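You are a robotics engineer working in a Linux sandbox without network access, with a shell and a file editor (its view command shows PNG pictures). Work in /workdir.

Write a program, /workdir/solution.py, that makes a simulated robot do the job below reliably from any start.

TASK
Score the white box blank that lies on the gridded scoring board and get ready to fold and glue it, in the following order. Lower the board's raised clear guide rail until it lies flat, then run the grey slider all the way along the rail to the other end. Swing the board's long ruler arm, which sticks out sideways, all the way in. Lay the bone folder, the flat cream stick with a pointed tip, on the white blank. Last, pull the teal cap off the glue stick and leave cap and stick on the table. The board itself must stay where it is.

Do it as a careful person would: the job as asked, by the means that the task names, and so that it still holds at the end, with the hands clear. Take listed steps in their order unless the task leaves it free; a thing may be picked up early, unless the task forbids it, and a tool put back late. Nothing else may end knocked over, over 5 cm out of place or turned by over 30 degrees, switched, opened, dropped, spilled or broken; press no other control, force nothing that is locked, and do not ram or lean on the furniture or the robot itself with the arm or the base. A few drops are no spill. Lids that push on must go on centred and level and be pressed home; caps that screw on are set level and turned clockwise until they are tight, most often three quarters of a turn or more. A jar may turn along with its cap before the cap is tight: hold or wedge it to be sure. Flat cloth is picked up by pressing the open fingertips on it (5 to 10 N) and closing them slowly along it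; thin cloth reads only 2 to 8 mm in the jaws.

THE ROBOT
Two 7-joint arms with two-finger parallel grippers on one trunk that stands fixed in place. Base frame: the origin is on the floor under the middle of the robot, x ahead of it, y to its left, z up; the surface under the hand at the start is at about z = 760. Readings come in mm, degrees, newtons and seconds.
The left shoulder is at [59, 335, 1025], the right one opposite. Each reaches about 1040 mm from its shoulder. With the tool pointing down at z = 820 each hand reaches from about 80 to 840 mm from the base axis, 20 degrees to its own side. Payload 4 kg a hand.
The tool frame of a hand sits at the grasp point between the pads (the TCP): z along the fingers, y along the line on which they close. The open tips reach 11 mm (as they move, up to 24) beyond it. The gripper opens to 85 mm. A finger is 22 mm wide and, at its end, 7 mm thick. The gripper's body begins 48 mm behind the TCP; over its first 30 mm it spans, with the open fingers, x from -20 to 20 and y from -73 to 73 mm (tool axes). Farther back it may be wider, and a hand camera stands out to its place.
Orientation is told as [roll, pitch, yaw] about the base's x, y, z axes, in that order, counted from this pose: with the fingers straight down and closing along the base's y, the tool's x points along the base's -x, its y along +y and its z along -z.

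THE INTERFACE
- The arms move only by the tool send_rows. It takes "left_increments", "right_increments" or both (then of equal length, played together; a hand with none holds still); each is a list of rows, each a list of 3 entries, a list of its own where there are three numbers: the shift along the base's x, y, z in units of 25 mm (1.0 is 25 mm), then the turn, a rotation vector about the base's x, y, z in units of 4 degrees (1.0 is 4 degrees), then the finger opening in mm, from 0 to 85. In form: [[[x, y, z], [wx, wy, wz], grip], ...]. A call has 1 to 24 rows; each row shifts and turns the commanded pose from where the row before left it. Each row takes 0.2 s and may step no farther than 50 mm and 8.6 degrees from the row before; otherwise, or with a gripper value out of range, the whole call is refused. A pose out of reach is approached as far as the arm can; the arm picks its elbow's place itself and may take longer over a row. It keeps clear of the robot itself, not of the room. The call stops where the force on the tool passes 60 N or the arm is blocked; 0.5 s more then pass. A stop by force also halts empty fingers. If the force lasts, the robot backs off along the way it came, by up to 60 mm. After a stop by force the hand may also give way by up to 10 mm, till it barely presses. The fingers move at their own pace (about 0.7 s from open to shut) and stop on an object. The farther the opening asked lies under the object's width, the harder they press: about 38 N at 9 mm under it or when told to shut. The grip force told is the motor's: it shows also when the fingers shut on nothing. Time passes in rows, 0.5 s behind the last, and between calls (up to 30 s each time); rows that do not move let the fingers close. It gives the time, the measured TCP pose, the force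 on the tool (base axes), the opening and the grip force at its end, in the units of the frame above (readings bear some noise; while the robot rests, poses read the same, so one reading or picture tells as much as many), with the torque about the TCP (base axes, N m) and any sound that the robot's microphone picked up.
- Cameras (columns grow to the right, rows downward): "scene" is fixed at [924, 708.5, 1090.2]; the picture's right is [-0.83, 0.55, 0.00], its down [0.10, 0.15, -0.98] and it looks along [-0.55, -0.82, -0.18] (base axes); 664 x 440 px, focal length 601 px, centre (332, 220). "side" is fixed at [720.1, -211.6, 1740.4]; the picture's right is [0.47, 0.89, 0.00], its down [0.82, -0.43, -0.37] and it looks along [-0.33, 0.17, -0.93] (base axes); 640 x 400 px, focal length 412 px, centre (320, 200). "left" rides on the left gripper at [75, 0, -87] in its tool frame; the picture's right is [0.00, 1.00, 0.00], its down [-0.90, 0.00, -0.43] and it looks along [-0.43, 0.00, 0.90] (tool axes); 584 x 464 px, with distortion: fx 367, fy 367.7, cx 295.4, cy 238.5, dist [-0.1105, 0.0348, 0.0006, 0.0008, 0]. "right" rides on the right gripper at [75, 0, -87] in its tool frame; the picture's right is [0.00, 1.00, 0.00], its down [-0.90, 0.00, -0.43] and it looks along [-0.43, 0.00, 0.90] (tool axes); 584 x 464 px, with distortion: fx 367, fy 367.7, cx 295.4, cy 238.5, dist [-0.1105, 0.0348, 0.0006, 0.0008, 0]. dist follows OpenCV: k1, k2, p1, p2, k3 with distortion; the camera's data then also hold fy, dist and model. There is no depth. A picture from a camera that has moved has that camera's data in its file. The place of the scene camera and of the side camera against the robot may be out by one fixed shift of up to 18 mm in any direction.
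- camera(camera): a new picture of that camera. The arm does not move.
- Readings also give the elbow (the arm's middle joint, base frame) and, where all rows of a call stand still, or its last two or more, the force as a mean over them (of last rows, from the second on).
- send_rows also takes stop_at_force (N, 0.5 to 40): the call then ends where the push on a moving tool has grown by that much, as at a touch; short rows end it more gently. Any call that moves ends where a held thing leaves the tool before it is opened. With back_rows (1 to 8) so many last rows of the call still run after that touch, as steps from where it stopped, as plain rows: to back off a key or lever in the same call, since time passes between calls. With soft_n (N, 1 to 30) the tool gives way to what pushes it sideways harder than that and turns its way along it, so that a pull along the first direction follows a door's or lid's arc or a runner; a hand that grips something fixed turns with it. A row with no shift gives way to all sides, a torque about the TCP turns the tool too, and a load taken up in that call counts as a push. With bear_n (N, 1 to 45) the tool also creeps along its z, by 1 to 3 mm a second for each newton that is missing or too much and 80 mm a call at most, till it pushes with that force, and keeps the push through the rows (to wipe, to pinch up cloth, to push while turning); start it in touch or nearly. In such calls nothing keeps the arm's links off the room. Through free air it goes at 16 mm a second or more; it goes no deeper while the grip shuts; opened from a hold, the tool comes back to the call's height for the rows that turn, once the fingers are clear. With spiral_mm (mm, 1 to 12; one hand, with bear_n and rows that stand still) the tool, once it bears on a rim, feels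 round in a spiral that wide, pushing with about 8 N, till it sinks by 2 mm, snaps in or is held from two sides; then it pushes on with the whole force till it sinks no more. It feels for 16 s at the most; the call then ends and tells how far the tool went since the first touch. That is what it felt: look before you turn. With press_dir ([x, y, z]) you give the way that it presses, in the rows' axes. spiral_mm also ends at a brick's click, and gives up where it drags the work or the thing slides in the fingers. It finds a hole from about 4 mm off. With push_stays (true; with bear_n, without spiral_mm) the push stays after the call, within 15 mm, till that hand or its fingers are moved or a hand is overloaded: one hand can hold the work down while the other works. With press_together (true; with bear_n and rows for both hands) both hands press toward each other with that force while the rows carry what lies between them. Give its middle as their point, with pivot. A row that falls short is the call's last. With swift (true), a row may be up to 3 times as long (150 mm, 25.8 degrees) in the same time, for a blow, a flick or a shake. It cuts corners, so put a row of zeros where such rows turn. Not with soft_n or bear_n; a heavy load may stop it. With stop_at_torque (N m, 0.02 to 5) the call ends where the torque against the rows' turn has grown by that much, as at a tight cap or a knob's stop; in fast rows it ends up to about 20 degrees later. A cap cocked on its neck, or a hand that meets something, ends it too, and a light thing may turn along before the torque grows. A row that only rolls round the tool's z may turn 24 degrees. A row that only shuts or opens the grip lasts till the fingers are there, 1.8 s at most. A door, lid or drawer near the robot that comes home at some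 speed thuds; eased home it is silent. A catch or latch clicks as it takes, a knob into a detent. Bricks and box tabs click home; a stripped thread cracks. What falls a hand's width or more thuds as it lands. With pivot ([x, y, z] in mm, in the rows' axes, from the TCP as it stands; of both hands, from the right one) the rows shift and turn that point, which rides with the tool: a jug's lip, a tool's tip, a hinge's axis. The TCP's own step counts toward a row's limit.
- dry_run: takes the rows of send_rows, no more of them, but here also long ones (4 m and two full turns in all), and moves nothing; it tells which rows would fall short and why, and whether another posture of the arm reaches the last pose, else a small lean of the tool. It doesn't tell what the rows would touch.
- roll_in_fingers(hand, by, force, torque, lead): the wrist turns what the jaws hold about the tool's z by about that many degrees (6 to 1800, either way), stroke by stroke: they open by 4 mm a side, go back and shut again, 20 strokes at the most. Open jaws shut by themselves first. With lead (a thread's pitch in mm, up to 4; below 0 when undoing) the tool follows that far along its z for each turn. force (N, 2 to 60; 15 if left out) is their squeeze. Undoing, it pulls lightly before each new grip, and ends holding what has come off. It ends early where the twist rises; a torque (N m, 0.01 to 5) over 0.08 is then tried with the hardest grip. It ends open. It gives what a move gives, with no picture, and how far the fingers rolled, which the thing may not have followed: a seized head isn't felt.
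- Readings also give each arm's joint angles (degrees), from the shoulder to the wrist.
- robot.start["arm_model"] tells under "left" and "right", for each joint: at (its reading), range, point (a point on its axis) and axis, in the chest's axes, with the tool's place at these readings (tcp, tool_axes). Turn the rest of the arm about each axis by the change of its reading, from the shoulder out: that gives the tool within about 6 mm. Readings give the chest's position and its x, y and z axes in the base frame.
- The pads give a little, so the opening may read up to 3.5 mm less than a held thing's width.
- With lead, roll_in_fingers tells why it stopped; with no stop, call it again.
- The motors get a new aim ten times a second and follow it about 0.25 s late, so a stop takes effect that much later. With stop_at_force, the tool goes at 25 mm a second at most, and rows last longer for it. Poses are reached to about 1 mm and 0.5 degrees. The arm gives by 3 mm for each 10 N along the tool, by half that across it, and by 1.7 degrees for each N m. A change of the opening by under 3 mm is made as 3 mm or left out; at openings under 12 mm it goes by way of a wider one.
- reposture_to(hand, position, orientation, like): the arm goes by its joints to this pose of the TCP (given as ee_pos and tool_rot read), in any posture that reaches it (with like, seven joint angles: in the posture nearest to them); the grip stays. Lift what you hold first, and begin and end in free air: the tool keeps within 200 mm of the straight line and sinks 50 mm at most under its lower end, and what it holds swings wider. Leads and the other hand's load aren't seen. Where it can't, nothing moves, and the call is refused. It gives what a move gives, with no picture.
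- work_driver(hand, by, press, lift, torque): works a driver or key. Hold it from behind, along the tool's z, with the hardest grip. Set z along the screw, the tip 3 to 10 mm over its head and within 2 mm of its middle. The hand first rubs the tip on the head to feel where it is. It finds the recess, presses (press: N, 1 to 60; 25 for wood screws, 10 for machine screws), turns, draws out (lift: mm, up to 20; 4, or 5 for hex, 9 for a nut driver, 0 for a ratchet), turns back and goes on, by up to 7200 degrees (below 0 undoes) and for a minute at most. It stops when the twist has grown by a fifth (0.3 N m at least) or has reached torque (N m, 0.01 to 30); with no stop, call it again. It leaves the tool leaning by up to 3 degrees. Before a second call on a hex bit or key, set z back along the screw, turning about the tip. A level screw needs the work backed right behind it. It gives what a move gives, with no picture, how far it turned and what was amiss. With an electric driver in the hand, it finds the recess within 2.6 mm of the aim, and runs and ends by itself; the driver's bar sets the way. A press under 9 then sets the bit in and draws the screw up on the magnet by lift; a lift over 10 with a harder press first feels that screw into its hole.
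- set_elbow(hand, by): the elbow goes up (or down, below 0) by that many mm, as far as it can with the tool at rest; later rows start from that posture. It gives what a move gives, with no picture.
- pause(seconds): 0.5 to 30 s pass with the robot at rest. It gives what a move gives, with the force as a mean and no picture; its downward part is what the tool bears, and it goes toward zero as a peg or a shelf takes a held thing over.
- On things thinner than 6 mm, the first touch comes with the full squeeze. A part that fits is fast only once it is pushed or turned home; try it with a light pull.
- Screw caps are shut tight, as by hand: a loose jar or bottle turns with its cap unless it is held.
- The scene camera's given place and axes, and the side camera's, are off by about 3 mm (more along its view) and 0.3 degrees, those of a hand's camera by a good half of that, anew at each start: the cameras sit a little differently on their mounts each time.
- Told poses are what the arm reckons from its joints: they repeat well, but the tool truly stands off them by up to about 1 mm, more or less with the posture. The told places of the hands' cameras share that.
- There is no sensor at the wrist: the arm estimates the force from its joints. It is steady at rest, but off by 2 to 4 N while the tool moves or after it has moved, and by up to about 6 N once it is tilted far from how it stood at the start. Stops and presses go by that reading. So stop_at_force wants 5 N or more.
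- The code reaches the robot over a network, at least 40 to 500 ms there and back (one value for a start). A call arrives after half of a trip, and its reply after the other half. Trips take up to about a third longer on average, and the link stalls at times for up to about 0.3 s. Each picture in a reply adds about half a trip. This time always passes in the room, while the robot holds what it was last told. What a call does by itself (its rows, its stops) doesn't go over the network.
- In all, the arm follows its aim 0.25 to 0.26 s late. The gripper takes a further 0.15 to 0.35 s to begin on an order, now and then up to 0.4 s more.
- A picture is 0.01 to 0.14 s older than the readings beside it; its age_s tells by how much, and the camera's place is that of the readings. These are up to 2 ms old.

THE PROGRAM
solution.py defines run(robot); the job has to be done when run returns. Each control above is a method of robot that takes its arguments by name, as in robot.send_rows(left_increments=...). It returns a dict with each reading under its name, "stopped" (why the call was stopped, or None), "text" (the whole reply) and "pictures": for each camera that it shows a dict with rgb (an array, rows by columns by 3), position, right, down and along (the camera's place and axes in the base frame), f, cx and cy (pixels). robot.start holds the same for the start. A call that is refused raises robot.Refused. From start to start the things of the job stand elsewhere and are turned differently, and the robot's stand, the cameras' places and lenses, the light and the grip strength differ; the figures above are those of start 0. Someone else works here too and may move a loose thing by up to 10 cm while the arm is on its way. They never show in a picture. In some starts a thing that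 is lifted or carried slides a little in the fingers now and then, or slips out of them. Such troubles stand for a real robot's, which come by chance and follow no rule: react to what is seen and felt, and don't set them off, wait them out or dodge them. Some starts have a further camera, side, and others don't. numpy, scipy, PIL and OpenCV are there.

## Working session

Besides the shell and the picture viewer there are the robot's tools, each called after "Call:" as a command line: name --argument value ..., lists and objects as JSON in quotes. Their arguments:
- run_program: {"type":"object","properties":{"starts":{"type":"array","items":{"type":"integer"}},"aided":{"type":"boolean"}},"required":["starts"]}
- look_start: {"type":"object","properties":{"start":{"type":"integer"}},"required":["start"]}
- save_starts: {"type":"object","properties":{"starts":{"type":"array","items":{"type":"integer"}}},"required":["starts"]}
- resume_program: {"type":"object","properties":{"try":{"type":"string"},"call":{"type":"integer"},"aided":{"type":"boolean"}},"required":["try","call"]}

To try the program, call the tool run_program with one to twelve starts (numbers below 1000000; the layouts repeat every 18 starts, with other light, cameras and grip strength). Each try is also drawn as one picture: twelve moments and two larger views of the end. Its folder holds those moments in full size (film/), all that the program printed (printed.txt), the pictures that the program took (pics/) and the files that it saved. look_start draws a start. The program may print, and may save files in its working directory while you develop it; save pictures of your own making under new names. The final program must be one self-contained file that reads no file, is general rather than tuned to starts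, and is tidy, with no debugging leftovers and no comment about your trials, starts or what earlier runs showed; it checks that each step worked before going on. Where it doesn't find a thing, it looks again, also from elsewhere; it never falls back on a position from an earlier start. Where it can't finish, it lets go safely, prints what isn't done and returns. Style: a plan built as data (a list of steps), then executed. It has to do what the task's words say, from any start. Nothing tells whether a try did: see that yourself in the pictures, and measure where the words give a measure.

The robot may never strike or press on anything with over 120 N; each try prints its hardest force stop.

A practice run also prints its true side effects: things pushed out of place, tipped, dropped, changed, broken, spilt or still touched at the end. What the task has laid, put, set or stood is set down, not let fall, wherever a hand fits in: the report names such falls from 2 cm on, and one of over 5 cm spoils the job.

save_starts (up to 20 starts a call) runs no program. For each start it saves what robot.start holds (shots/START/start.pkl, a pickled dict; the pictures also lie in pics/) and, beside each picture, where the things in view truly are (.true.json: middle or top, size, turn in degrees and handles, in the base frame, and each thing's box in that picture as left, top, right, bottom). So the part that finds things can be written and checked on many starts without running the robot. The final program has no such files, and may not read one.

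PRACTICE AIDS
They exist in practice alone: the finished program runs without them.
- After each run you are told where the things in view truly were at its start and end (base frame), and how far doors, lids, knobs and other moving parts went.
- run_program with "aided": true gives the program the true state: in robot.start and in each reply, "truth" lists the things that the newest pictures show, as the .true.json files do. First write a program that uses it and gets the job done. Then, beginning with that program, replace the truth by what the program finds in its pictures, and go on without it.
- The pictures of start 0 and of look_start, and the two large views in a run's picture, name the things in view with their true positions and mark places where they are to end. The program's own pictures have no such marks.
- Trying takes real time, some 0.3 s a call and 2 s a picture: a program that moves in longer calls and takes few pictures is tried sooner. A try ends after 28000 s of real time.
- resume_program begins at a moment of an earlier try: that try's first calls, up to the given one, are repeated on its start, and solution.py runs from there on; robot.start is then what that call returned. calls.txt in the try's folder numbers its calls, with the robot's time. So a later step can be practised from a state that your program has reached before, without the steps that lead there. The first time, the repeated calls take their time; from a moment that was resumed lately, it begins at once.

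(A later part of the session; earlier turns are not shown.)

Call:
run_program --starts '[102,105,101,110,111,112,113,114,115,116]' --aided true

```text
start 102: the program ran to its end; ended at 266 s after 106 calls; force stops 0; side effects: none; picture: runs/012_start102/film.png
truly, at the start (base frame, mm): clear guide rail middle [602.0, 65.0, 813.0], turned to 91.0 degrees (shut 0.0, open 92.0); scoring slider middle [758.0, 70.0, 823.0], slid to 0.0 (shut 0.0, open 305.0); swing-out ruler middle [454.0, -246.0, 773.0], turned to 0.0 degrees (shut 88.0, open 0.0); bone folder middle [620.0, -375.0, 763.0], turned -104.0 degrees; white box blank middle [610.0, -30.0, 779.0], its own corners [[501.0, 28.0, 779.0], [503.0, -93.0, 779.0], [719.0, -88.0, 779.0], [717.0, 32.0, 779.0]], 100% lying open; glue stick middle [535.0, 230.0, 801.0], turned -90.0 degrees; glue stick cap middle [535.0, 230.0, 839.0], turned -90.0 degrees; scoring board middle [600.0, -50.0, 774.0], turned -90.0 degrees; scoring button middle [758.0, 77.0, 822.0], slid to -0.0 (shut 0.0, open 2.0)
truly, at the end (base frame, mm): clear guide rail middle [602.0, 38.0, 783.0], turned to -0.0 degrees (shut 0.0, open 92.0); scoring slider middle [453.0, 28.0, 787.0], slid to 305.0 (shut 0.0, open 305.0); swing-out ruler middle [542.0, -162.0, 773.0], turned to 88.0 degrees (shut 88.0, open 0.0); bone folder middle [607.0, -39.0, 782.0], turned -179.0 degrees; white box blank middle [610.0, -31.0, 779.0], its own corners [[502.0, 28.0, 779.0], [503.0, -93.0, 779.0], [719.0, -90.0, 779.0], [717.0, 31.0, 779.0]], 100% lying open; glue stick middle [536.0, 229.0, 801.0], turned -90.0 degrees; glue stick cap middle [596.0, 264.0, 773.0], turned -89.0 degrees; pulpboard coaster middle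 [685.0, -540.0, 761.0], turned -88.0 degrees; scored card base middle [760.0, 445.0, 760.0], its own corners [[650.0, 511.0, 761.0], [655.0, 371.0, 761.0], [870.0, 379.0, 761.0], [866.0, 518.0, 761.0]], 100% lying open; rubber stamp middle [772.0, -555.0, 773.0], turned -81.0 degrees; note card middle [682.0, -685.0, 760.0], its own corners [[647.0, -620.0, 760.0], [640.0, -747.0, 760.0], [717.0, -751.0, 760.0], [723.0, -624.0, 760.0]], 100% lying open
truly, parts that move: clear guide rail turns from 0 (shut) to 92 (open) degrees: 91 at the start, -0 to 91 on the way, -0 at the end; scoring slider slides from 0 (shut) to 305 (open) mm: 0 at the start, 0 to 305 on the way, 305 at the end; swing-out ruler turns from 88 (shut) to 0 (open) degrees: 0 at the start, 0 to 88 on the way, 88 at the end; scoring button slides from 0 (shut) to 2 (open) mm: -0 at the start, -0 to -0 on the way, -0 at the end; punch ram slides from 0 (shut) to 11 (open) mm: -0 at the start, -0 to -0 on the way, -0 at the end; punch lever turns from 0 (shut) to 8 (open) degrees: -0 at the start, -0 to -0 on the way, -0 at the end; orange ink pad lid turns from 0 (shut) to 150 (open) degrees: -0 at the start, -0 to -0 on the way, -0 at the end

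start 105: the program ran to its end; ended at 333 s after 149 calls; force stops 0; side effects: glue stick/cap tipped; picture: runs/012_start105/film.png
truly, at the start (base frame, mm): clear guide rail middle [602.0, 65.0, 813.0], turned to 91.0 degrees (shut 0.0, open 92.0); scoring slider middle [758.0, 70.0, 823.0], slid to 0.0 (shut 0.0, open 305.0); swing-out ruler middle [454.0, -245.0, 773.0], turned to 0.0 degrees (shut 88.0, open 0.0); bone folder middle [576.0, -473.0, 763.0], turned 94.0 degrees; white box blank middle [610.0, -30.0, 779.0], its own corners [[501.0, 28.0, 779.0], [503.0, -93.0, 779.0], [719.0, -88.0, 779.0], [717.0, 32.0, 779.0]], 100% lying open; glue stick middle [535.0, 230.0, 801.0], turned -90.0 degrees; glue stick cap middle [535.0, 230.0, 839.0], turned -90.0 degrees; scoring button middle [758.0, 77.0, 822.0], slid to -0.0 (shut 0.0, open 2.0); scoring board middle [600.0, -50.0, 774.0], turned -90.0 degrees; orange box blank middle [765.0, 285.0, 760.0], its own corners [[660.0, 351.0, 761.0], [654.0, 230.0, 761.0], [870.0, 219.0, 761.0], [876.0, 339.0, 761.0]], 100% lying open; scored card base middle [760.0, 445.0, 760.0], its own corners [[650.0, 511.0, 761.0], [655.0, 371.0, 761.0], [870.0, 379.0, 761.0], [866.0, 518.0, 761.0]], 100% lying open
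truly, at the end (base frame, mm): clear guide rail middle [602.0, 37.0, 782.0], turned to -0.0 degrees (shut 0.0, open 92.0); scoring slider middle [453.0, 28.0, 787.0], slid to 305.0 (shut 0.0, open 305.0); swing-out ruler middle [542.0, -163.0, 773.0], turned to 88.0 degrees (shut 88.0, open 0.0); bone folder middle [611.0, -38.0, 782.0], turned -179.0 degrees; white box blank middle [610.0, -30.0, 779.0], its own corners [[501.0, 28.0, 779.0], [503.0, -92.0, 779.0], [719.0, -88.0, 779.0], [717.0, 33.0, 779.0]], 100% lying open; glue stick middle [535.0, 230.0, 801.0], turned -90.0 degrees; glue stick cap middle [575.0, 253.0, 772.0], turned -60.0 degrees; pulpboard coaster middle [685.0, -540.0, 761.0], turned -88.0 degrees; scored card base middle [760.0, 445.0, 760.0], its own corners [[650.0, 511.0, 761.0], [655.0, 371.0, 761.0], [870.0, 379.0, 761.0], [866.0, 518.0, 761.0]], 100% lying open; rubber stamp middle [772.0, -555.0, 773.0], turned -81.0 degrees; note card middle [682.0, -685.0, 760.0], its own corners [[647.0, -620.0, 760.0], [640.0, -747.0, 760.0], [717.0, -751.0, 760.0], [723.0, -624.0, 760.0]], 100% lying open
truly, parts that move: clear guide rail turns from 0 (shut) to 92 (open) degrees: 91 at the start, -0 to 91 on the way, -0 at the end; scoring slider slides from 0 (shut) to 305 (open) mm: 0 at the start, 0 to 305 on the way, 305 at the end; swing-out ruler turns from 88 (shut) to 0 (open) degrees: 0 at the start, 0 to 88 on the way, 88 at the end; scoring button slides from 0 (shut) to 2 (open) mm: -0 at the start, -0 to -0 on the way, -0 at the end; punch ram slides from 0 (shut) to 11 (open) mm: -0 at the start, -0 to -0 on the way, -0 at the end; punch lever turns from 0 (shut) to 8 (open) degrees: -0 at the start, -0 to -0 on the way, -0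 at the end; orange ink pad lid turns from 0 (shut) to 150 (open) degrees: -0 at the start, -0 to -0 on the way, -0 at the end
lay the bone folder on the blank: the right hand did not get there: stopped in row 15 (right hand): the held thing left the tool; the commanded pose is now the measured one
pull the cap off the glue stick: the left hand did not get there: stopped in row 11 (left hand): the held thing left the tool; the commanded pose is now the measured one

start 101: the program ran to its end; ended at 259 s after 136 calls; force stops 0; side effects: none; picture: runs/012_start101/film.png
truly, at the start (base frame, mm): clear guide rail middle [552.0, 115.0, 813.0], turned to 91.0 degrees (shut 0.0, open 92.0); scoring slider middle [708.0, 120.0, 823.0], slid to 0.0 (shut 0.0, open 305.0); swing-out ruler middle [404.0, -195.0, 773.0], turned to 0.0 degrees (shut 88.0, open 0.0); bone folder middle [516.0, -268.0, 763.0], turned 37.0 degrees; white box blank middle [560.0, 20.0, 779.0], its own corners [[451.0, 78.0, 779.0], [453.0, -43.0, 779.0], [669.0, -38.0, 779.0], [667.0, 82.0, 779.0]], 100% lying open; glue stick middle [485.0, 280.0, 801.0], turned -90.0 degrees; glue stick cap middle [485.0, 280.0, 839.0], turned -90.0 degrees; scoring board middle [550.0, 0.0, 774.0], turned -90.0 degrees; scoring button middle [708.0, 127.0, 822.0], slid to -0.0 (shut 0.0, open 2.0); grid sheet middle [748.0, -49.0, 760.0], its own corners [[608.0, 167.0, 760.0], [608.0, -265.0, 760.0], [888.0, -265.0, 760.0], [888.0, 167.0, 760.0]], 100% lying open; orange box blank middle [715.0, 335.0, 760.0], its own corners [[610.0, 401.0, 761.0], [604.0, 280.0, 761.0], [820.0, 269.0, 761.0], [826.0, 389.0, 761.0]], 100% lying open; folded paper slip middle [767.0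, -351.0, 769.0], its own corners [[724.0, -332.0, 762.0], [759.0, -398.0, 762.0], [761.0, -397.0, 763.0], [726.0, -331.0, 763.0]], 52% lying open; folded scrap paper middle [763.0, -362.0, 763.0], its own corners [[704.0, -339.0, 760.0], [756.0, -425.0, 760.0], [756.0, -424.0, 761.0], [705.0, -339.0, 761.0]], 51% lying open; paper offcut middle [755.0, -371.0, 760.0], its own corners [[691.0, -366.0, 760.0], [729.0, -430.0, 760.0], [819.0, -376.0, 760.0], [781.0, -312.0, 760.0]], 100% lying open; pulpboard coaster middle [635.0, -490.0, 761.0], turned -88.0 degrees
truly, at the end (base frame, mm): clear guide rail middle [552.0, 87.0, 783.0], turned to -0.0 degrees (shut 0.0, open 92.0); scoring slider middle [404.0, 78.0, 787.0], slid to 304.7 (shut 0.0, open 305.0); swing-out ruler middle [492.0, -113.0, 773.0], turned to 88.0 degrees (shut 88.0, open 0.0); bone folder middle [560.0, 13.0, 782.0], turned 1.0 degrees; white box blank middle [560.0, 20.0, 779.0], its own corners [[451.0, 78.0, 779.0], [454.0, -42.0, 779.0], [669.0, -38.0, 779.0], [667.0, 83.0, 779.0]], 100% lying open; glue stick middle [488.0, 276.0, 801.0], turned -91.0 degrees; glue stick cap middle [542.0, 318.0, 773.0], turned -91.0 degrees; pulpboard coaster middle [635.0, -490.0, 761.0], turned -88.0 degrees; note card middle [632.0, -635.0, 760.0], its own corners [[597.0, -570.0, 760.0], [590.0, -697.0, 760.0], [667.0, -701.0, 760.0], [673.0, -574.0, 760.0]], 100% lying open; scored card base middle [710.0, 495.0, 760.0], its own corners [[600.0, 561.0, 761.0], [605.0, 421.0, 761.0], [820.0, 429.0, 761.0], [816.0, 568.0, 761.0]], 100% lying open; rubber stamp middle [722.0, -505.0, 773.0], turned -81.0 degrees; orange box blank middle [715.0, 335.0, 760.0], its own corners [[610.0, 401.0, 761.0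], [604.0, 280.0, 761.0], [820.0, 269.0, 761.0], [826.0, 389.0, 761.0]], 100% lying open; rubber stamp middle [707.0, -588.0, 773.0], turned -111.0 degrees; scoring button middle [404.0, 78.0, 795.0], slid to -0.0 (shut 0.0, open 2.0); paper offcut middle [755.0, -371.0, 760.0], its own corners [[691.0, -366.0, 760.0], [729.0, -430.0, 760.0], [819.0, -376.0, 760.0], [781.0, -312.0, 760.0]], 100% lying open; folded scrap paper middle [763.0, -362.0, 763.0], its own corners [[704.0, -339.0, 760.0], [756.0, -425.0, 760.0], [756.0, -424.0, 761.0], [705.0, -339.0, 761.0]], 51% lying open
truly, parts that move: clear guide rail turns from 0 (shut) to 92 (open) degrees: 91 at the start, -0 to 91 on the way, -0 at the end; scoring slider slides from 0 (shut) to 305 (open) mm: 0 at the start, 0 to 304.7 on the way, 304.7 at the end; swing-out ruler turns from 88 (shut) to 0 (open) degrees: 0 at the start, 0 to 88 on the way, 88 at the end; scoring button slides from 0 (shut) to 2 (open) mm: -0 at the start, -0 to -0 on the way, -0 at the end; orange ink pad lid turns from 0 (shut) to 150 (open) degrees: -0 at the start, -0 to -0 on the way, -0 at the end

start 110: the program ran to its end; ended at 264 s after 116 calls; force stops 0; side effects: none; picture: runs/012_start110/film.png
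truly, at the start (base frame, mm): clear guide rail middle [502.0, 115.0, 813.0], turned to 91.0 degrees (shut 0.0, open 92.0); scoring slider middle [658.0, 120.0, 823.0], slid to 0.0 (shut 0.0, open 305.0); swing-out ruler middle [354.0, -195.0, 773.0], turned to 0.0 degrees (shut 88.0, open 0.0); bone folder middle [419.0, -457.0, 763.0], turned -41.0 degrees; white box blank middle [510.0, 20.0, 779.0], its own corners [[401.0, 78.0, 779.0], [403.0, -43.0, 779.0], [619.0, -38.0, 779.0], [617.0, 82.0, 779.0]], 100% lying open; glue stick middle [435.0, 280.0, 801.0], turned -90.0 degrees; glue stick cap middle [435.0, 280.0, 839.0], turned -90.0 degrees; scoring button middle [658.0, 127.0, 822.0], slid to -0.0 (shut 0.0, open 2.0); folded paper slip middle [717.0, -351.0, 769.0], its own corners [[674.0, -332.0, 762.0], [709.0, -398.0, 762.0], [711.0, -397.0, 763.0], [676.0, -331.0, 763.0]], 52% lying open; paper offcut middle [705.0, -371.0, 760.0], its own corners [[641.0, -366.0, 760.0], [679.0, -430.0, 760.0], [769.0, -376.0, 760.0], [731.0, -312.0, 760.0]], 100% lying open; folded scrap paper middle [713.0, -362.0, 763.0], its own corners [[654.0, -339.0, 760.0], [706.0, -425.0, 760.0], [706.0, -424.0, 761.0], [655.0, -339.0, 761.0]], 51% lying open; scoring board middle [500.0, 0.0, 774.0], turned -90.0 degrees; pulpboard coaster middle [585.0, -490.0, 761.0], turned -88.0 degrees; grid sheet middle [698.0, -49.0, 760.0], its own corners [[558.0, 167.0, 760.0], [558.0, -265.0, 760.0], [838.0, -265.0, 760.0], [838.0, 167.0, 760.0]], 100% lying open; rubber stamp middle [672.0, -505.0, 773.0], turned -81.0 degrees
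truly, at the end (base frame, mm): clear guide rail middle [502.0, 87.0, 783.0], turned to -0.0 degrees (shut 0.0, open 92.0); scoring slider middle [353.0, 78.0, 787.0], slid to 305.0 (shut 0.0, open 305.0); swing-out ruler middle [442.0, -113.0, 773.0], turned to 88.0 degrees (shut 88.0, open 0.0); bone folder middle [512.0, 12.0, 782.0], turned 1.0 degrees; white box blank middle [509.0, 20.0, 779.0], its own corners [[400.0, 78.0, 779.0], [403.0, -42.0, 779.0], [619.0, -38.0, 779.0], [616.0, 83.0, 779.0]], 100% lying open; glue stick middle [433.0, 281.0, 801.0], turned -90.0 degrees; glue stick cap middle [490.0, 325.0, 773.0], turned -90.0 degrees; pulpboard coaster middle [585.0, -490.0, 761.0], turned -88.0 degrees; scored card base middle [660.0, 495.0, 760.0], its own corners [[550.0, 561.0, 761.0], [555.0, 421.0, 761.0], [770.0, 429.0, 761.0], [766.0, 568.0, 761.0]], 100% lying open; rubber stamp middle [672.0, -505.0, 773.0], turned -81.0 degrees; note card middle [582.0, -635.0, 760.0], its own corners [[547.0, -570.0, 760.0], [540.0, -697.0, 760.0], [617.0, -701.0, 760.0], [623.0, -574.0, 760.0]], 100% lying open; orange box blank middle [665.0, 335.0, 760.0], its own corners [[560.0, 401.0, 761.0], [554.0, 280.0, 761.0], [770.0, 269.0, 761.0], [776.0, 389.0, 761.0]], 100% lying open; rubber stamp middle [657.0, -588.0, 773.0], turned -111.0 degrees; paper offcut middle [705.0, -371.0, 760.0], its own corners [[641.0, -366.0, 760.0], [679.0, -430.0, 760.0], [769.0, -376.0, 760.0], [731.0, -312.0, 760.0]], 100% lying open; folded scrap paper middle [713.0, -362.0, 763.0], its own corners [[654.0, -339.0, 760.0], [706.0, -425.0, 760.0], [706.0, -424.0, 761.0], [655.0, -339.0, 761.0]], 51% lying open; folded paper slip middle [717.0, -351.0, 769.0], its own corners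 [[674.0, -332.0, 762.0], [709.0, -398.0, 762.0], [711.0, -397.0, 763.0], [676.0, -331.0, 763.0]], 52% lying open
truly, parts that move: clear guide rail turns from 0 (shut) to 92 (open) degrees: 91 at the start, -0 to 91 on the way, -0 at the end; scoring slider slides from 0 (shut) to 305 (open) mm: 0 at the start, 0 to 305 on the way, 305 at the end; swing-out ruler turns from 88 (shut) to 0 (open) degrees: 0 at the start, 0 to 88 on the way, 88 at the end; scoring button slides from 0 (shut) to 2 (open) mm: -0 at the start, -0 to -0 on the way, -0 at the end; punch lever turns from 0 (shut) to 8 (open) degrees: -0 at the start, -0 to -0 on the way, -0 at the end; orange ink pad lid turns from 0 (shut) to 150 (open) degrees: -0 at the start, -0 to -0 on the way, -0 at the end

start 111: the program ran to its end; ended at 699 s after 371 calls; force stops 0; side effects: none; picture: runs/012_start111/film.png
truly, at the start (base frame, mm): clear guide rail middle [502.0, 115.0, 813.0], turned to 91.0 degrees (shut 0.0, open 92.0); scoring slider middle [658.0, 120.0, 823.0], slid to 0.0 (shut 0.0, open 305.0); swing-out ruler middle [354.0, -195.0, 773.0], turned to 0.0 degrees (shut 88.0, open 0.0); bone folder middle [342.0, -400.0, 763.0], turned -169.0 degrees; white box blank middle [510.0, 20.0, 779.0], its own corners [[401.0, 78.0, 779.0], [403.0, -42.0, 779.0], [619.0, -38.0, 779.0], [617.0, 83.0, 779.0]], 100% lying open; glue stick middle [435.0, 280.0, 801.0], turned -90.0 degrees; glue stick cap middle [435.0, 280.0, 839.0], turned -90.0 degrees; scoring board middle [500.0, 0.0, 774.0], turned -90.0 degrees; grid sheet middle [698.0, -49.0, 760.0], its own corners [[558.0, 167.0, 760.0], [558.0, -265.0, 760.0], [838.0, -265.0, 760.0], [838.0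, 167.0, 760.0]], 100% lying open; scoring button middle [658.0, 128.0, 822.0], slid to -0.0 (shut 0.0, open 2.0); folded paper slip middle [717.0, -351.0, 769.0], its own corners [[674.0, -331.0, 762.0], [709.0, -398.0, 762.0], [711.0, -397.0, 763.0], [676.0, -331.0, 763.0]], 52% lying open; folded scrap paper middle [714.0, -362.0, 763.0], its own corners [[654.0, -339.0, 760.0], [706.0, -425.0, 760.0], [706.0, -424.0, 761.0], [655.0, -339.0, 761.0]], 51% lying open; paper offcut middle [705.0, -371.0, 760.0], its own corners [[641.0, -366.0, 760.0], [679.0, -430.0, 760.0], [769.0, -376.0, 760.0], [731.0, -312.0, 760.0]], 100% lying open; pulpboard coaster middle [585.0, -490.0, 761.0], turned -88.0 degrees; rubber stamp middle [672.0, -505.0, 773.0], turned -81.0 degrees
truly, at the end (base frame, mm): clear guide rail middle [502.0, 88.0, 783.0], turned to -0.0 degrees (shut 0.0, open 92.0); scoring slider middle [353.0, 78.0, 787.0], slid to 305.0 (shut 0.0, open 305.0); swing-out ruler middle [442.0, -112.0, 773.0], turned to 88.0 degrees (shut 88.0, open 0.0); bone folder middle [342.0, -400.0, 763.0], turned -169.0 degrees; white box blank middle [510.0, 20.0, 779.0], its own corners [[401.0, 78.0, 779.0], [403.0, -43.0, 779.0], [619.0, -38.0, 779.0], [617.0, 83.0, 779.0]], 100% lying open; glue stick middle [435.0, 280.0, 801.0], turned -90.0 degrees; glue stick cap middle [435.0, 280.0, 839.0], turned -90.0 degrees; pulpboard coaster middle [585.0, -490.0, 761.0], turned -88.0 degrees; scored card base middle [660.0, 495.0, 760.0], its own corners [[550.0, 561.0, 761.0], [555.0, 421.0, 761.0], [770.0, 429.0, 761.0], [765.0, 569.0, 761.0]], 100% lying open; orange box blank middle [665.0, 335.0, 760.0], its own corners [[560.0, 401.0, 761.0], [554.0, 280.0,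 761.0], [770.0, 269.0, 761.0], [776.0, 390.0, 761.0]], 100% lying open; note card middle [582.0, -635.0, 760.0], its own corners [[547.0, -570.0, 760.0], [541.0, -696.0, 760.0], [617.0, -700.0, 760.0], [623.0, -574.0, 760.0]], 100% lying open; rubber stamp middle [672.0, -505.0, 773.0], turned -81.0 degrees; rubber stamp middle [657.0, -588.0, 773.0], turned -111.0 degrees; paper offcut middle [705.0, -371.0, 760.0], its own corners [[641.0, -366.0, 760.0], [679.0, -430.0, 760.0], [769.0, -376.0, 760.0], [731.0, -312.0, 760.0]], 100% lying open; folded scrap paper middle [714.0, -362.0, 763.0], its own corners [[654.0, -339.0, 760.0], [706.0, -425.0, 760.0], [706.0, -424.0, 761.0], [655.0, -339.0, 761.0]], 51% lying open; folded paper slip middle [717.0, -351.0, 769.0], its own corners [[674.0, -331.0, 762.0], [709.0, -398.0, 762.0], [711.0, -397.0, 763.0], [676.0, -331.0, 763.0]], 52% lying open
truly, parts that move: clear guide rail turns from 0 (shut) to 92 (open) degrees: 91 at the start, -0 to 91 on the way, -0 at the end; scoring slider slides from 0 (shut) to 305 (open) mm: 0 at the start, 0 to 305 on the way, 305 at the end; swing-out ruler turns from 88 (shut) to 0 (open) degrees: 0 at the start, 0 to 88 on the way, 88 at the end; scoring button slides from 0 (shut) to 2 (open) mm: -0 at the start, -0 to -0 on the way, -0 at the end
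lay the bone folder on the blank: the fingers do not get round the bone folder
lay the bone folder on the blank: the fingers do not get round the bone folder
lay the bone folder on the blank: the fingers do not get round the bone folder
lay the bone folder on the blank: the fingers do not get round the bone folder
lay the bone folder on the blank: the fingers do not get round the bone folder
lay the bone folder on the blank: the fingers do not get round the bone folder
Not done: lay the bone folder on the blank; pull the cap off the glue stick; take the hands away

start 112: the program ran to its end; ended at 250 s after 126 calls; force stops 0; side effects: none; picture: runs/012_start112/film.png
truly, at the start (base frame, mm): clear guide rail middle [602.0, 115.0, 813.0], turned to 91.0 degrees (shut 0.0, open 92.0); scoring slider middle [758.0, 120.0, 823.0], slid to 0.0 (shut 0.0, open 305.0); swing-out ruler middle [454.0, -195.0, 773.0], turned to 0.0 degrees (shut 88.0, open 0.0); bone folder middle [569.0, -247.0, 763.0], turned -47.0 degrees; white box blank middle [610.0, 20.0, 779.0], its own corners [[501.0, 78.0, 779.0], [503.0, -43.0, 779.0], [719.0, -38.0, 779.0], [717.0, 82.0, 779.0]], 100% lying open; glue stick middle [535.0, 280.0, 801.0], turned -90.0 degrees; glue stick cap middle [535.0, 280.0, 839.0], turned -90.0 degrees; scoring board middle [600.0, 0.0, 774.0], turned -90.0 degrees; pulpboard coaster middle [685.0, -490.0, 761.0], turned -88.0 degrees; folded paper slip middle [817.0, -351.0, 769.0], its own corners [[774.0, -332.0, 762.0], [809.0, -398.0, 762.0], [811.0, -397.0, 763.0], [776.0, -331.0, 763.0]], 52% lying open; paper offcut middle [805.0, -371.0, 760.0], its own corners [[741.0, -366.0, 760.0], [779.0, -430.0, 760.0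], [869.0, -376.0, 760.0], [831.0, -312.0, 760.0]], 100% lying open; folded scrap paper middle [813.0, -362.0, 763.0], its own corners [[754.0, -339.0, 760.0], [806.0, -425.0, 760.0], [806.0, -424.0, 761.0], [755.0, -339.0, 761.0]], 51% lying open; grid sheet middle [798.0, -49.0, 760.0], its own corners [[658.0, 167.0, 760.0], [658.0, -265.0, 760.0], [938.0, -265.0, 760.0], [938.0, 167.0, 760.0]], 100% lying open; scoring button middle [758.0, 127.0, 822.0], slid to -0.0 (shut 0.0, open 2.0)
truly, at the end (base frame, mm): clear guide rail middle [602.0, 87.0, 783.0], turned to -0.0 degrees (shut 0.0, open 92.0); scoring slider middle [453.0, 78.0, 787.0], slid to 305.0 (shut 0.0, open 305.0); swing-out ruler middle [542.0, -113.0, 773.0], turned to 88.0 degrees (shut 88.0, open 0.0); bone folder middle [614.0, 13.0, 782.0], turned 1.0 degrees; white box blank middle [610.0, 20.0, 779.0], its own corners [[501.0, 78.0, 779.0], [503.0, -42.0, 779.0], [719.0, -38.0, 779.0], [717.0, 83.0, 779.0]], 100% lying open; glue stick middle [536.0, 280.0, 801.0], turned -90.0 degrees; glue stick cap middle [595.0, 319.0, 773.0], turned -89.0 degrees; pulpboard coaster middle [685.0, -490.0, 761.0], turned -88.0 degrees; scoring button middle [453.0, 78.0, 795.0], slid to -0.0 (shut 0.0, open 2.0); note card middle [682.0, -635.0, 760.0], its own corners [[647.0, -570.0, 760.0], [640.0, -697.0, 760.0], [717.0, -701.0, 760.0], [723.0, -574.0, 760.0]], 100% lying open; scored card base middle [760.0, 495.0, 760.0], its own corners [[650.0, 561.0, 761.0], [655.0, 421.0, 761.0], [870.0, 429.0, 761.0], [866.0, 568.0, 761.0]], 100% lying open; rubber stamp middle [772.0, -505.0, 773.0], turned -81.0 degrees; orange box blank middle [765.0, 335.0, 760.0], its own corners [[660.0, 401.0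, 761.0], [654.0, 280.0, 761.0], [870.0, 269.0, 761.0], [876.0, 389.0, 761.0]], 100% lying open; rubber stamp middle [757.0, -588.0, 773.0], turned -111.0 degrees
truly, parts that move: clear guide rail turns from 0 (shut) to 92 (open) degrees: 91 at the start, -0 to 91 on the way, -0 at the end; scoring slider slides from 0 (shut) to 305 (open) mm: 0 at the start, 0 to 305 on the way, 305 at the end; swing-out ruler turns from 88 (shut) to 0 (open) degrees: 0 at the start, 0 to 88 on the way, 88 at the end; scoring button slides from 0 (shut) to 2 (open) mm: -0 at the start, -0 to -0 on the way, -0 at the end; punch lever turns from 0 (shut) to 8 (open) degrees: -0 at the start, -0 to -0 on the way, -0 at the end; orange ink pad lid turns from 0 (shut) to 150 (open) degrees: -0 at the start, -0 to -0 on the way, -0 at the end

start 113: the program ran to its end; ended at 220 s after 105 calls; force stops 0; side effects: none; picture: runs/012_start113/film.png
truly, at the start (base frame, mm): clear guide rail middle [552.0, 65.0, 813.0], turned to 91.0 degrees (shut 0.0, open 92.0); scoring slider middle [708.0, 70.0, 823.0], slid to 0.0 (shut 0.0, open 305.0); swing-out ruler middle [404.0, -245.0, 773.0], turned to 0.0 degrees (shut 88.0, open 0.0); bone folder middle [544.0, -470.0, 763.0], turned 177.0 degrees; white box blank middle [560.0, -30.0, 779.0], its own corners [[451.0, 28.0, 779.0], [453.0, -93.0, 779.0], [669.0, -88.0, 779.0], [667.0, 32.0, 779.0]], 100% lying open; glue stick middle [485.0, 230.0, 801.0], turned -90.0 degrees; glue stick cap middle [485.0, 230.0, 839.0], turned -90.0 degrees; scoring board middle [550.0, -50.0, 774.0], turned -90.0 degrees; scoring button middle [708.0, 77.0, 822.0], slid to -0.0 (shut 0.0, open 2.0)
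truly, at the end (base frame, mm): clear guide rail middle [552.0, 37.0, 783.0], turned to -0.0 degrees (shut 0.0, open 92.0); scoring slider middle [403.0, 28.0, 787.0], slid to 305.0 (shut 0.0, open 305.0); swing-out ruler middle [492.0, -163.0, 773.0], turned to 88.0 degrees (shut 88.0, open 0.0); bone folder middle [557.0, -39.0, 782.0], turned -178.0 degrees; white box blank middle [560.0, -30.0, 779.0], its own corners [[451.0, 28.0, 779.0], [453.0, -93.0, 779.0], [669.0, -88.0, 779.0], [667.0, 32.0, 779.0]], 100% lying open; glue stick middle [486.0, 229.0, 801.0], turned -90.0 degrees; glue stick cap middle [543.0, 268.0, 773.0], turned -90.0 degrees; pulpboard coaster middle [635.0, -540.0, 761.0], turned -88.0 degrees; scored card base middle [710.0, 445.0, 760.0], its own corners [[600.0, 511.0, 761.0], [605.0, 371.0, 761.0], [820.0, 379.0, 761.0], [816.0, 518.0, 761.0]], 100% lying open; rubber stamp middle [722.0, -555.0, 773.0], turned -81.0 degrees; orange box blank middle [715.0, 285.0, 760.0], its own corners [[610.0, 351.0, 761.0], [604.0, 230.0, 761.0], [820.0, 219.0, 761.0], [826.0, 339.0, 761.0]], 100% lying open; note card middle [632.0, -685.0, 760.0], its own corners [[597.0, -620.0, 760.0], [590.0, -747.0, 760.0], [667.0, -751.0, 760.0], [673.0, -624.0, 760.0]], 100% lying open; paper offcut middle [755.0, -421.0, 760.0], its own corners [[691.0, -416.0, 760.0], [729.0, -480.0, 760.0], [819.0, -426.0, 760.0], [781.0, -362.0, 760.0]], 100% lying open; folded paper slip middle [767.0, -401.0, 769.0], its own corners [[724.0, -382.0, 762.0], [759.0, -448.0, 762.0], [761.0, -447.0, 763.0], [726.0, -381.0, 763.0]], 52% lying open; folded scrap paper middle [763.0, -412.0, 763.0], its own corners [[704.0, -389.0, 760.0], [756.0, -475.0, 760.0], [756.0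, -474.0, 761.0], [705.0, -389.0, 761.0]], 51% lying open; purple card sheet middle [710.0, 615.0, 760.0], its own corners [[605.0, 688.0, 761.0], [600.0, 549.0, 761.0], [816.0, 541.0, 761.0], [820.0, 681.0, 761.0]], 100% lying open
truly, parts that move: clear guide rail turns from 0 (shut) to 92 (open) degrees: 91 at the start, -0 to 91 on the way, -0 at the end; scoring slider slides from 0 (shut) to 305 (open) mm: 0 at the start, 0 to 305 on the way, 305 at the end; swing-out ruler turns from 88 (shut) to 0 (open) degrees: 0 at the start, 0 to 88 on the way, 88 at the end; scoring button slides from 0 (shut) to 2 (open) mm: -0 at the start, -0 to -0 on the way, -0 at the end; punch lever turns from 0 (shut) to 8 (open) degrees: -0 at the start, -0 to -0 on the way, -0 at the end; orange ink pad lid turns from 0 (shut) to 150 (open) degrees: -0 at the start, -0 to -0 on the way, -0 at the end

start 114: the program ran to its end; ended at 261 s after 121 calls; force stops 0; side effects: none; picture: runs/012_start114/film.png
truly, at the start (base frame, mm): clear guide rail middle [502.0, 65.0, 813.0], turned to 91.0 degrees (shut 0.0, open 92.0); scoring slider middle [658.0, 70.0, 823.0], slid to 0.0 (shut 0.0, open 305.0); swing-out ruler middle [354.0, -245.0, 773.0], turned to 0.0 degrees (shut 88.0, open 0.0); bone folder middle [405.0, -411.0, 763.0], turned 17.0 degrees; white box blank middle [510.0, -30.0, 779.0], its own corners [[401.0, 28.0, 779.0], [403.0, -93.0, 779.0], [619.0, -88.0, 779.0], [617.0, 32.0, 779.0]], 100% lying open; glue stick middle [435.0, 230.0, 801.0], turned -90.0 degrees; glue stick cap middle [435.0, 230.0, 839.0], turned -90.0 degrees; scoring button middle [658.0, 77.0, 822.0], slid to -0.0 (shut 0.0, open 2.0); scoring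 board middle [500.0, -50.0, 774.0], turned -90.0 degrees; grid sheet middle [698.0, -99.0, 760.0], its own corners [[558.0, 117.0, 760.0], [558.0, -315.0, 760.0], [838.0, -315.0, 760.0], [838.0, 117.0, 760.0]], 100% lying open; orange box blank middle [665.0, 285.0, 760.0], its own corners [[560.0, 351.0, 761.0], [554.0, 230.0, 761.0], [770.0, 219.0, 761.0], [776.0, 339.0, 761.0]], 100% lying open; folded paper slip middle [717.0, -401.0, 769.0], its own corners [[674.0, -382.0, 762.0], [709.0, -448.0, 762.0], [711.0, -447.0, 763.0], [676.0, -381.0, 763.0]], 52% lying open; folded scrap paper middle [713.0, -412.0, 763.0], its own corners [[654.0, -389.0, 760.0], [706.0, -475.0, 760.0], [706.0, -474.0, 761.0], [655.0, -389.0, 761.0]], 51% lying open; paper offcut middle [705.0, -421.0, 760.0], its own corners [[641.0, -416.0, 760.0], [679.0, -480.0, 760.0], [769.0, -426.0, 760.0], [731.0, -362.0, 760.0]], 100% lying open; pulpboard coaster middle [585.0, -540.0, 761.0], turned -88.0 degrees
truly, at the end (base frame, mm): clear guide rail middle [502.0, 37.0, 783.0], turned to -0.0 degrees (shut 0.0, open 92.0); scoring slider middle [353.0, 28.0, 787.0], slid to 305.0 (shut 0.0, open 305.0); swing-out ruler middle [442.0, -163.0, 773.0], turned to 88.0 degrees (shut 88.0, open 0.0); bone folder middle [511.0, -39.0, 782.0], turned 1.0 degrees; white box blank middle [510.0, -30.0, 779.0], its own corners [[401.0, 28.0, 779.0], [404.0, -93.0, 779.0], [619.0, -88.0, 779.0], [617.0, 33.0, 779.0]], 100% lying open; glue stick middle [434.0, 232.0, 801.0], turned -90.0 degrees; glue stick cap middle [491.0, 274.0, 773.0], turned -90.0 degrees; pulpboard coaster middle [585.0, -540.0, 761.0], turned -88.0 degrees; scored card base middle [660.0, 445.0, 760.0], its own corners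 [[550.0, 511.0, 761.0], [555.0, 371.0, 761.0], [770.0, 379.0, 761.0], [766.0, 518.0, 761.0]], 100% lying open; rubber stamp middle [672.0, -555.0, 773.0], turned -81.0 degrees; orange box blank middle [665.0, 285.0, 760.0], its own corners [[560.0, 351.0, 761.0], [554.0, 230.0, 761.0], [770.0, 219.0, 761.0], [776.0, 339.0, 761.0]], 100% lying open; paper offcut middle [705.0, -421.0, 760.0], its own corners [[641.0, -416.0, 760.0], [679.0, -480.0, 760.0], [769.0, -426.0, 760.0], [731.0, -362.0, 760.0]], 100% lying open; folded paper slip middle [717.0, -401.0, 769.0], its own corners [[674.0, -382.0, 762.0], [709.0, -448.0, 762.0], [711.0, -447.0, 763.0], [676.0, -381.0, 763.0]], 52% lying open; folded scrap paper middle [713.0, -412.0, 763.0], its own corners [[654.0, -389.0, 760.0], [706.0, -475.0, 760.0], [706.0, -474.0, 761.0], [655.0, -389.0, 761.0]], 51% lying open; note card middle [582.0, -685.0, 760.0], its own corners [[547.0, -620.0, 760.0], [540.0, -747.0, 760.0], [617.0, -751.0, 760.0], [623.0, -624.0, 760.0]], 100% lying open; purple card sheet middle [660.0, 615.0, 760.0], its own corners [[555.0, 688.0, 761.0], [550.0, 549.0, 761.0], [766.0, 541.0, 761.0], [770.0, 681.0, 761.0]], 100% lying open
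truly, parts that move: clear guide rail turns from 0 (shut) to 92 (open) degrees: 91 at the start, -0 to 91 on the way, -0 at the end; scoring slider slides from 0 (shut) to 305 (open) mm: 0 at the start, 0 to 305 on the way, 305 at the end; swing-out ruler turns from 88 (shut) to 0 (open) degrees: 0 at the start, 0 to 88 on the way, 88 at the end; scoring button slides from 0 (shut) to 2 (open) mm: -0 at the start, -0 to -0 on the way, -0 at the end; punch lever turns from 0 (shut) to 8 (open) degrees: -0 at the start, -0 to -0 on the way, -0 at the end; orange ink pad lid turns from 0 (shut) to 150 (open) degrees: -0 at the start, -0 to -0 on the way, -0 at the end

start 115: the program ran to its end; ended at 324 s after 187 calls; force stops 0; side effects: none; picture: runs/012_start115/film.png
truly, at the start (base frame, mm): clear guide rail middle [602.0, 115.0, 813.0], turned to 91.0 degrees (shut 0.0, open 92.0); scoring slider middle [758.0, 120.0, 823.0], slid to 0.0 (shut 0.0, open 305.0); swing-out ruler middle [454.0, -195.0, 773.0], turned to 0.0 degrees (shut 88.0, open 0.0); bone folder middle [558.0, -326.0, 763.0], turned 80.0 degrees; white box blank middle [610.0, 20.0, 779.0], its own corners [[501.0, 78.0, 779.0], [503.0, -43.0, 779.0], [719.0, -38.0, 779.0], [717.0, 82.0, 779.0]], 100% lying open; glue stick middle [535.0, 280.0, 801.0], turned -90.0 degrees; glue stick cap middle [535.0, 280.0, 839.0], turned -90.0 degrees; scoring board middle [600.0, 0.0, 774.0], turned -90.0 degrees; grid sheet middle [798.0, -49.0, 760.0], its own corners [[658.0, 167.0, 760.0], [658.0, -265.0, 760.0], [938.0, -265.0, 760.0], [938.0, 167.0, 760.0]], 100% lying open; pulpboard coaster middle [685.0, -490.0, 761.0], turned -88.0 degrees; folded paper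 slip middle [817.0, -351.0, 769.0], its own corners [[774.0, -332.0, 762.0], [809.0, -398.0, 762.0], [811.0, -397.0, 763.0], [776.0, -331.0, 763.0]], 52% lying open; paper offcut middle [805.0, -371.0, 760.0], its own corners [[741.0, -366.0, 760.0], [779.0, -430.0, 760.0], [869.0, -376.0, 760.0], [831.0, -312.0, 760.0]], 100% lying open; folded scrap paper middle [813.0, -362.0, 763.0], its own corners [[754.0, -339.0, 760.0], [806.0, -425.0, 760.0], [806.0, -424.0, 761.0], [755.0, -339.0, 761.0]], 51% lying open; scoring button middle [758.0, 127.0, 822.0], slid to -0.0 (shut 0.0, open 2.0)
truly, at the end (base frame, mm): clear guide rail middle [602.0, 87.0, 782.0], turned to -0.0 degrees (shut 0.0, open 92.0); scoring slider middle [454.0, 78.0, 787.0], slid to 304.3 (shut 0.0, open 305.0); swing-out ruler middle [542.0, -113.0, 773.0], turned to 88.0 degrees (shut 88.0, open 0.0); bone folder middle [609.0, 10.0, 782.0], turned 1.0 degrees; white box blank middle [610.0, 20.0, 779.0], its own corners [[501.0, 78.0, 779.0], [503.0, -42.0, 779.0], [719.0, -38.0, 779.0], [717.0, 83.0, 779.0]], 100% lying open; glue stick middle [535.0, 281.0, 801.0], turned -90.0 degrees; glue stick cap middle [593.0, 319.0, 773.0], turned -90.0 degrees; pulpboard coaster middle [685.0, -490.0, 761.0], turned -88.0 degrees; scoring button middle [454.0, 78.0, 795.0], slid to -0.0 (shut 0.0, open 2.0); note card middle [682.0, -635.0, 760.0], its own corners [[647.0, -570.0, 760.0], [640.0, -697.0, 760.0], [717.0, -701.0, 760.0], [723.0, -574.0, 760.0]], 100% lying open; scored card base middle [760.0, 495.0, 760.0], its own corners [[650.0, 561.0, 761.0], [655.0, 421.0, 761.0], [870.0, 429.0, 761.0], [866.0, 568.0, 761.0]], 100% lying open; rubber stamp middle [772.0, -505.0, 773.0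], turned -81.0 degrees; orange box blank middle [765.0, 335.0, 760.0], its own corners [[660.0, 401.0, 761.0], [654.0, 280.0, 761.0], [870.0, 269.0, 761.0], [876.0, 389.0, 761.0]], 100% lying open; rubber stamp middle [757.0, -588.0, 773.0], turned -111.0 degrees
truly, parts that move: clear guide rail turns from 0 (shut) to 92 (open) degrees: 91 at the start, -0 to 91 on the way, -0 at the end; scoring slider slides from 0 (shut) to 305 (open) mm: 0 at the start, 0 to 304.3 on the way, 304.3 at the end; swing-out ruler turns from 88 (shut) to 0 (open) degrees: 0 at the start, 0 to 88 on the way, 88 at the end; scoring button slides from 0 (shut) to 2 (open) mm: -0 at the start, -0 to -0 on the way, -0 at the end; orange ink pad lid turns from 0 (shut) to 150 (open) degrees: -0 at the start, -0 to -0 on the way, -0 at the end
lay the bone folder on the blank: the right hand did not get there: stopped in row 1 (right hand): the held thing left the tool; the commanded pose is now the measured one

start 116: the program ran to its end; ended at 237 s after 112 calls; force stops 0; side effects: none; picture: runs/012_start116/film.png
truly, at the start (base frame, mm): clear guide rail middle [602.0, 115.0, 813.0], turned to 91.0 degrees (shut 0.0, open 92.0); scoring slider middle [758.0, 120.0, 823.0], slid to 0.0 (shut 0.0, open 305.0); swing-out ruler middle [454.0, -195.0, 773.0], turned to 0.0 degrees (shut 88.0, open 0.0); bone folder middle [633.0, -365.0, 763.0], turned -75.0 degrees; white box blank middle [610.0, 20.0, 779.0], its own corners [[501.0, 78.0, 779.0], [503.0, -43.0, 779.0], [719.0, -38.0, 779.0], [717.0, 82.0, 779.0]], 100% lying open; glue stick middle [535.0, 280.0, 801.0], turned -90.0 degrees; glue stick cap middle [535.0, 280.0, 839.0],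 turned -90.0 degrees; scoring button middle [758.0, 127.0, 822.0], slid to -0.0 (shut 0.0, open 2.0); scoring board middle [600.0, 0.0, 774.0], turned -90.0 degrees; orange box blank middle [765.0, 335.0, 760.0], its own corners [[660.0, 401.0, 761.0], [654.0, 280.0, 761.0], [870.0, 269.0, 761.0], [876.0, 389.0, 761.0]], 100% lying open
truly, at the end (base frame, mm): clear guide rail middle [602.0, 90.0, 783.0], turned to -0.0 degrees (shut 0.0, open 92.0); scoring slider middle [454.0, 81.0, 788.0], slid to 305.0 (shut 0.0, open 305.0); swing-out ruler middle [543.0, -110.0, 773.0], turned to 88.0 degrees (shut 88.0, open 0.0); bone folder middle [607.0, 13.0, 783.0], turned 1.0 degrees; white box blank middle [610.0, 23.0, 779.0], its own corners [[501.0, 81.0, 779.0], [503.0, -40.0, 779.0], [719.0, -35.0, 780.0], [717.0, 85.0, 779.0]], 100% lying open; glue stick middle [535.0, 279.0, 801.0], turned -90.0 degrees; glue stick cap middle [595.0, 317.0, 773.0], turned -90.0 degrees; pulpboard coaster middle [685.0, -490.0, 761.0], turned -88.0 degrees; scoring button middle [454.0, 81.0, 795.0], slid to -0.0 (shut 0.0, open 2.0); note card middle [682.0, -635.0, 760.0], its own corners [[647.0, -570.0, 760.0], [640.0, -697.0, 760.0], [717.0, -701.0, 760.0], [723.0, -574.0, 760.0]], 100% lying open; scored card base middle [760.0, 495.0, 760.0], its own corners [[650.0, 561.0, 761.0], [655.0, 421.0, 761.0], [870.0, 429.0, 761.0], [866.0, 568.0, 761.0]], 100% lying open; rubber stamp middle [772.0, -505.0, 773.0], turned -81.0 degrees; orange box blank middle [765.0, 335.0, 760.0], its own corners [[660.0, 401.0, 761.0], [654.0, 280.0, 761.0], [870.0, 269.0, 761.0], [876.0, 389.0, 761.0]], 100% lying open; rubber stamp middle [757.0, -588.0, 773.0], turned -111.0 degrees
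truly, parts that move: clear guide rail turns from 0 (shut) to 92 (open) degrees: 91 at the start, -0 to 91 on the way, -0 at the end; scoring slider slides from 0 (shut) to 305 (open) mm: 0 at the start, 0 to 305 on the way, 305 at the end; swing-out ruler turns from 88 (shut) to 0 (open) degrees: 0 at the start, 0 to 88 on the way, 88 at the end; scoring button slides from 0 (shut) to 2 (open) mm: -0 at the start, -0 to -0 on the way, -0 at the end; punch ram slides from 0 (shut) to 11 (open) mm: -0 at the start, -0 to -0 on the way, -0 at the end; orange ink pad lid turns from 0 (shut) to 150 (open) degrees: -0 at the start, -0 to -0 on the way, -0 at the end; punch lever turns from 0 (shut) to 8 (open) degrees: -0 at the start, -0 to -0 on the way, -0 at the end
```

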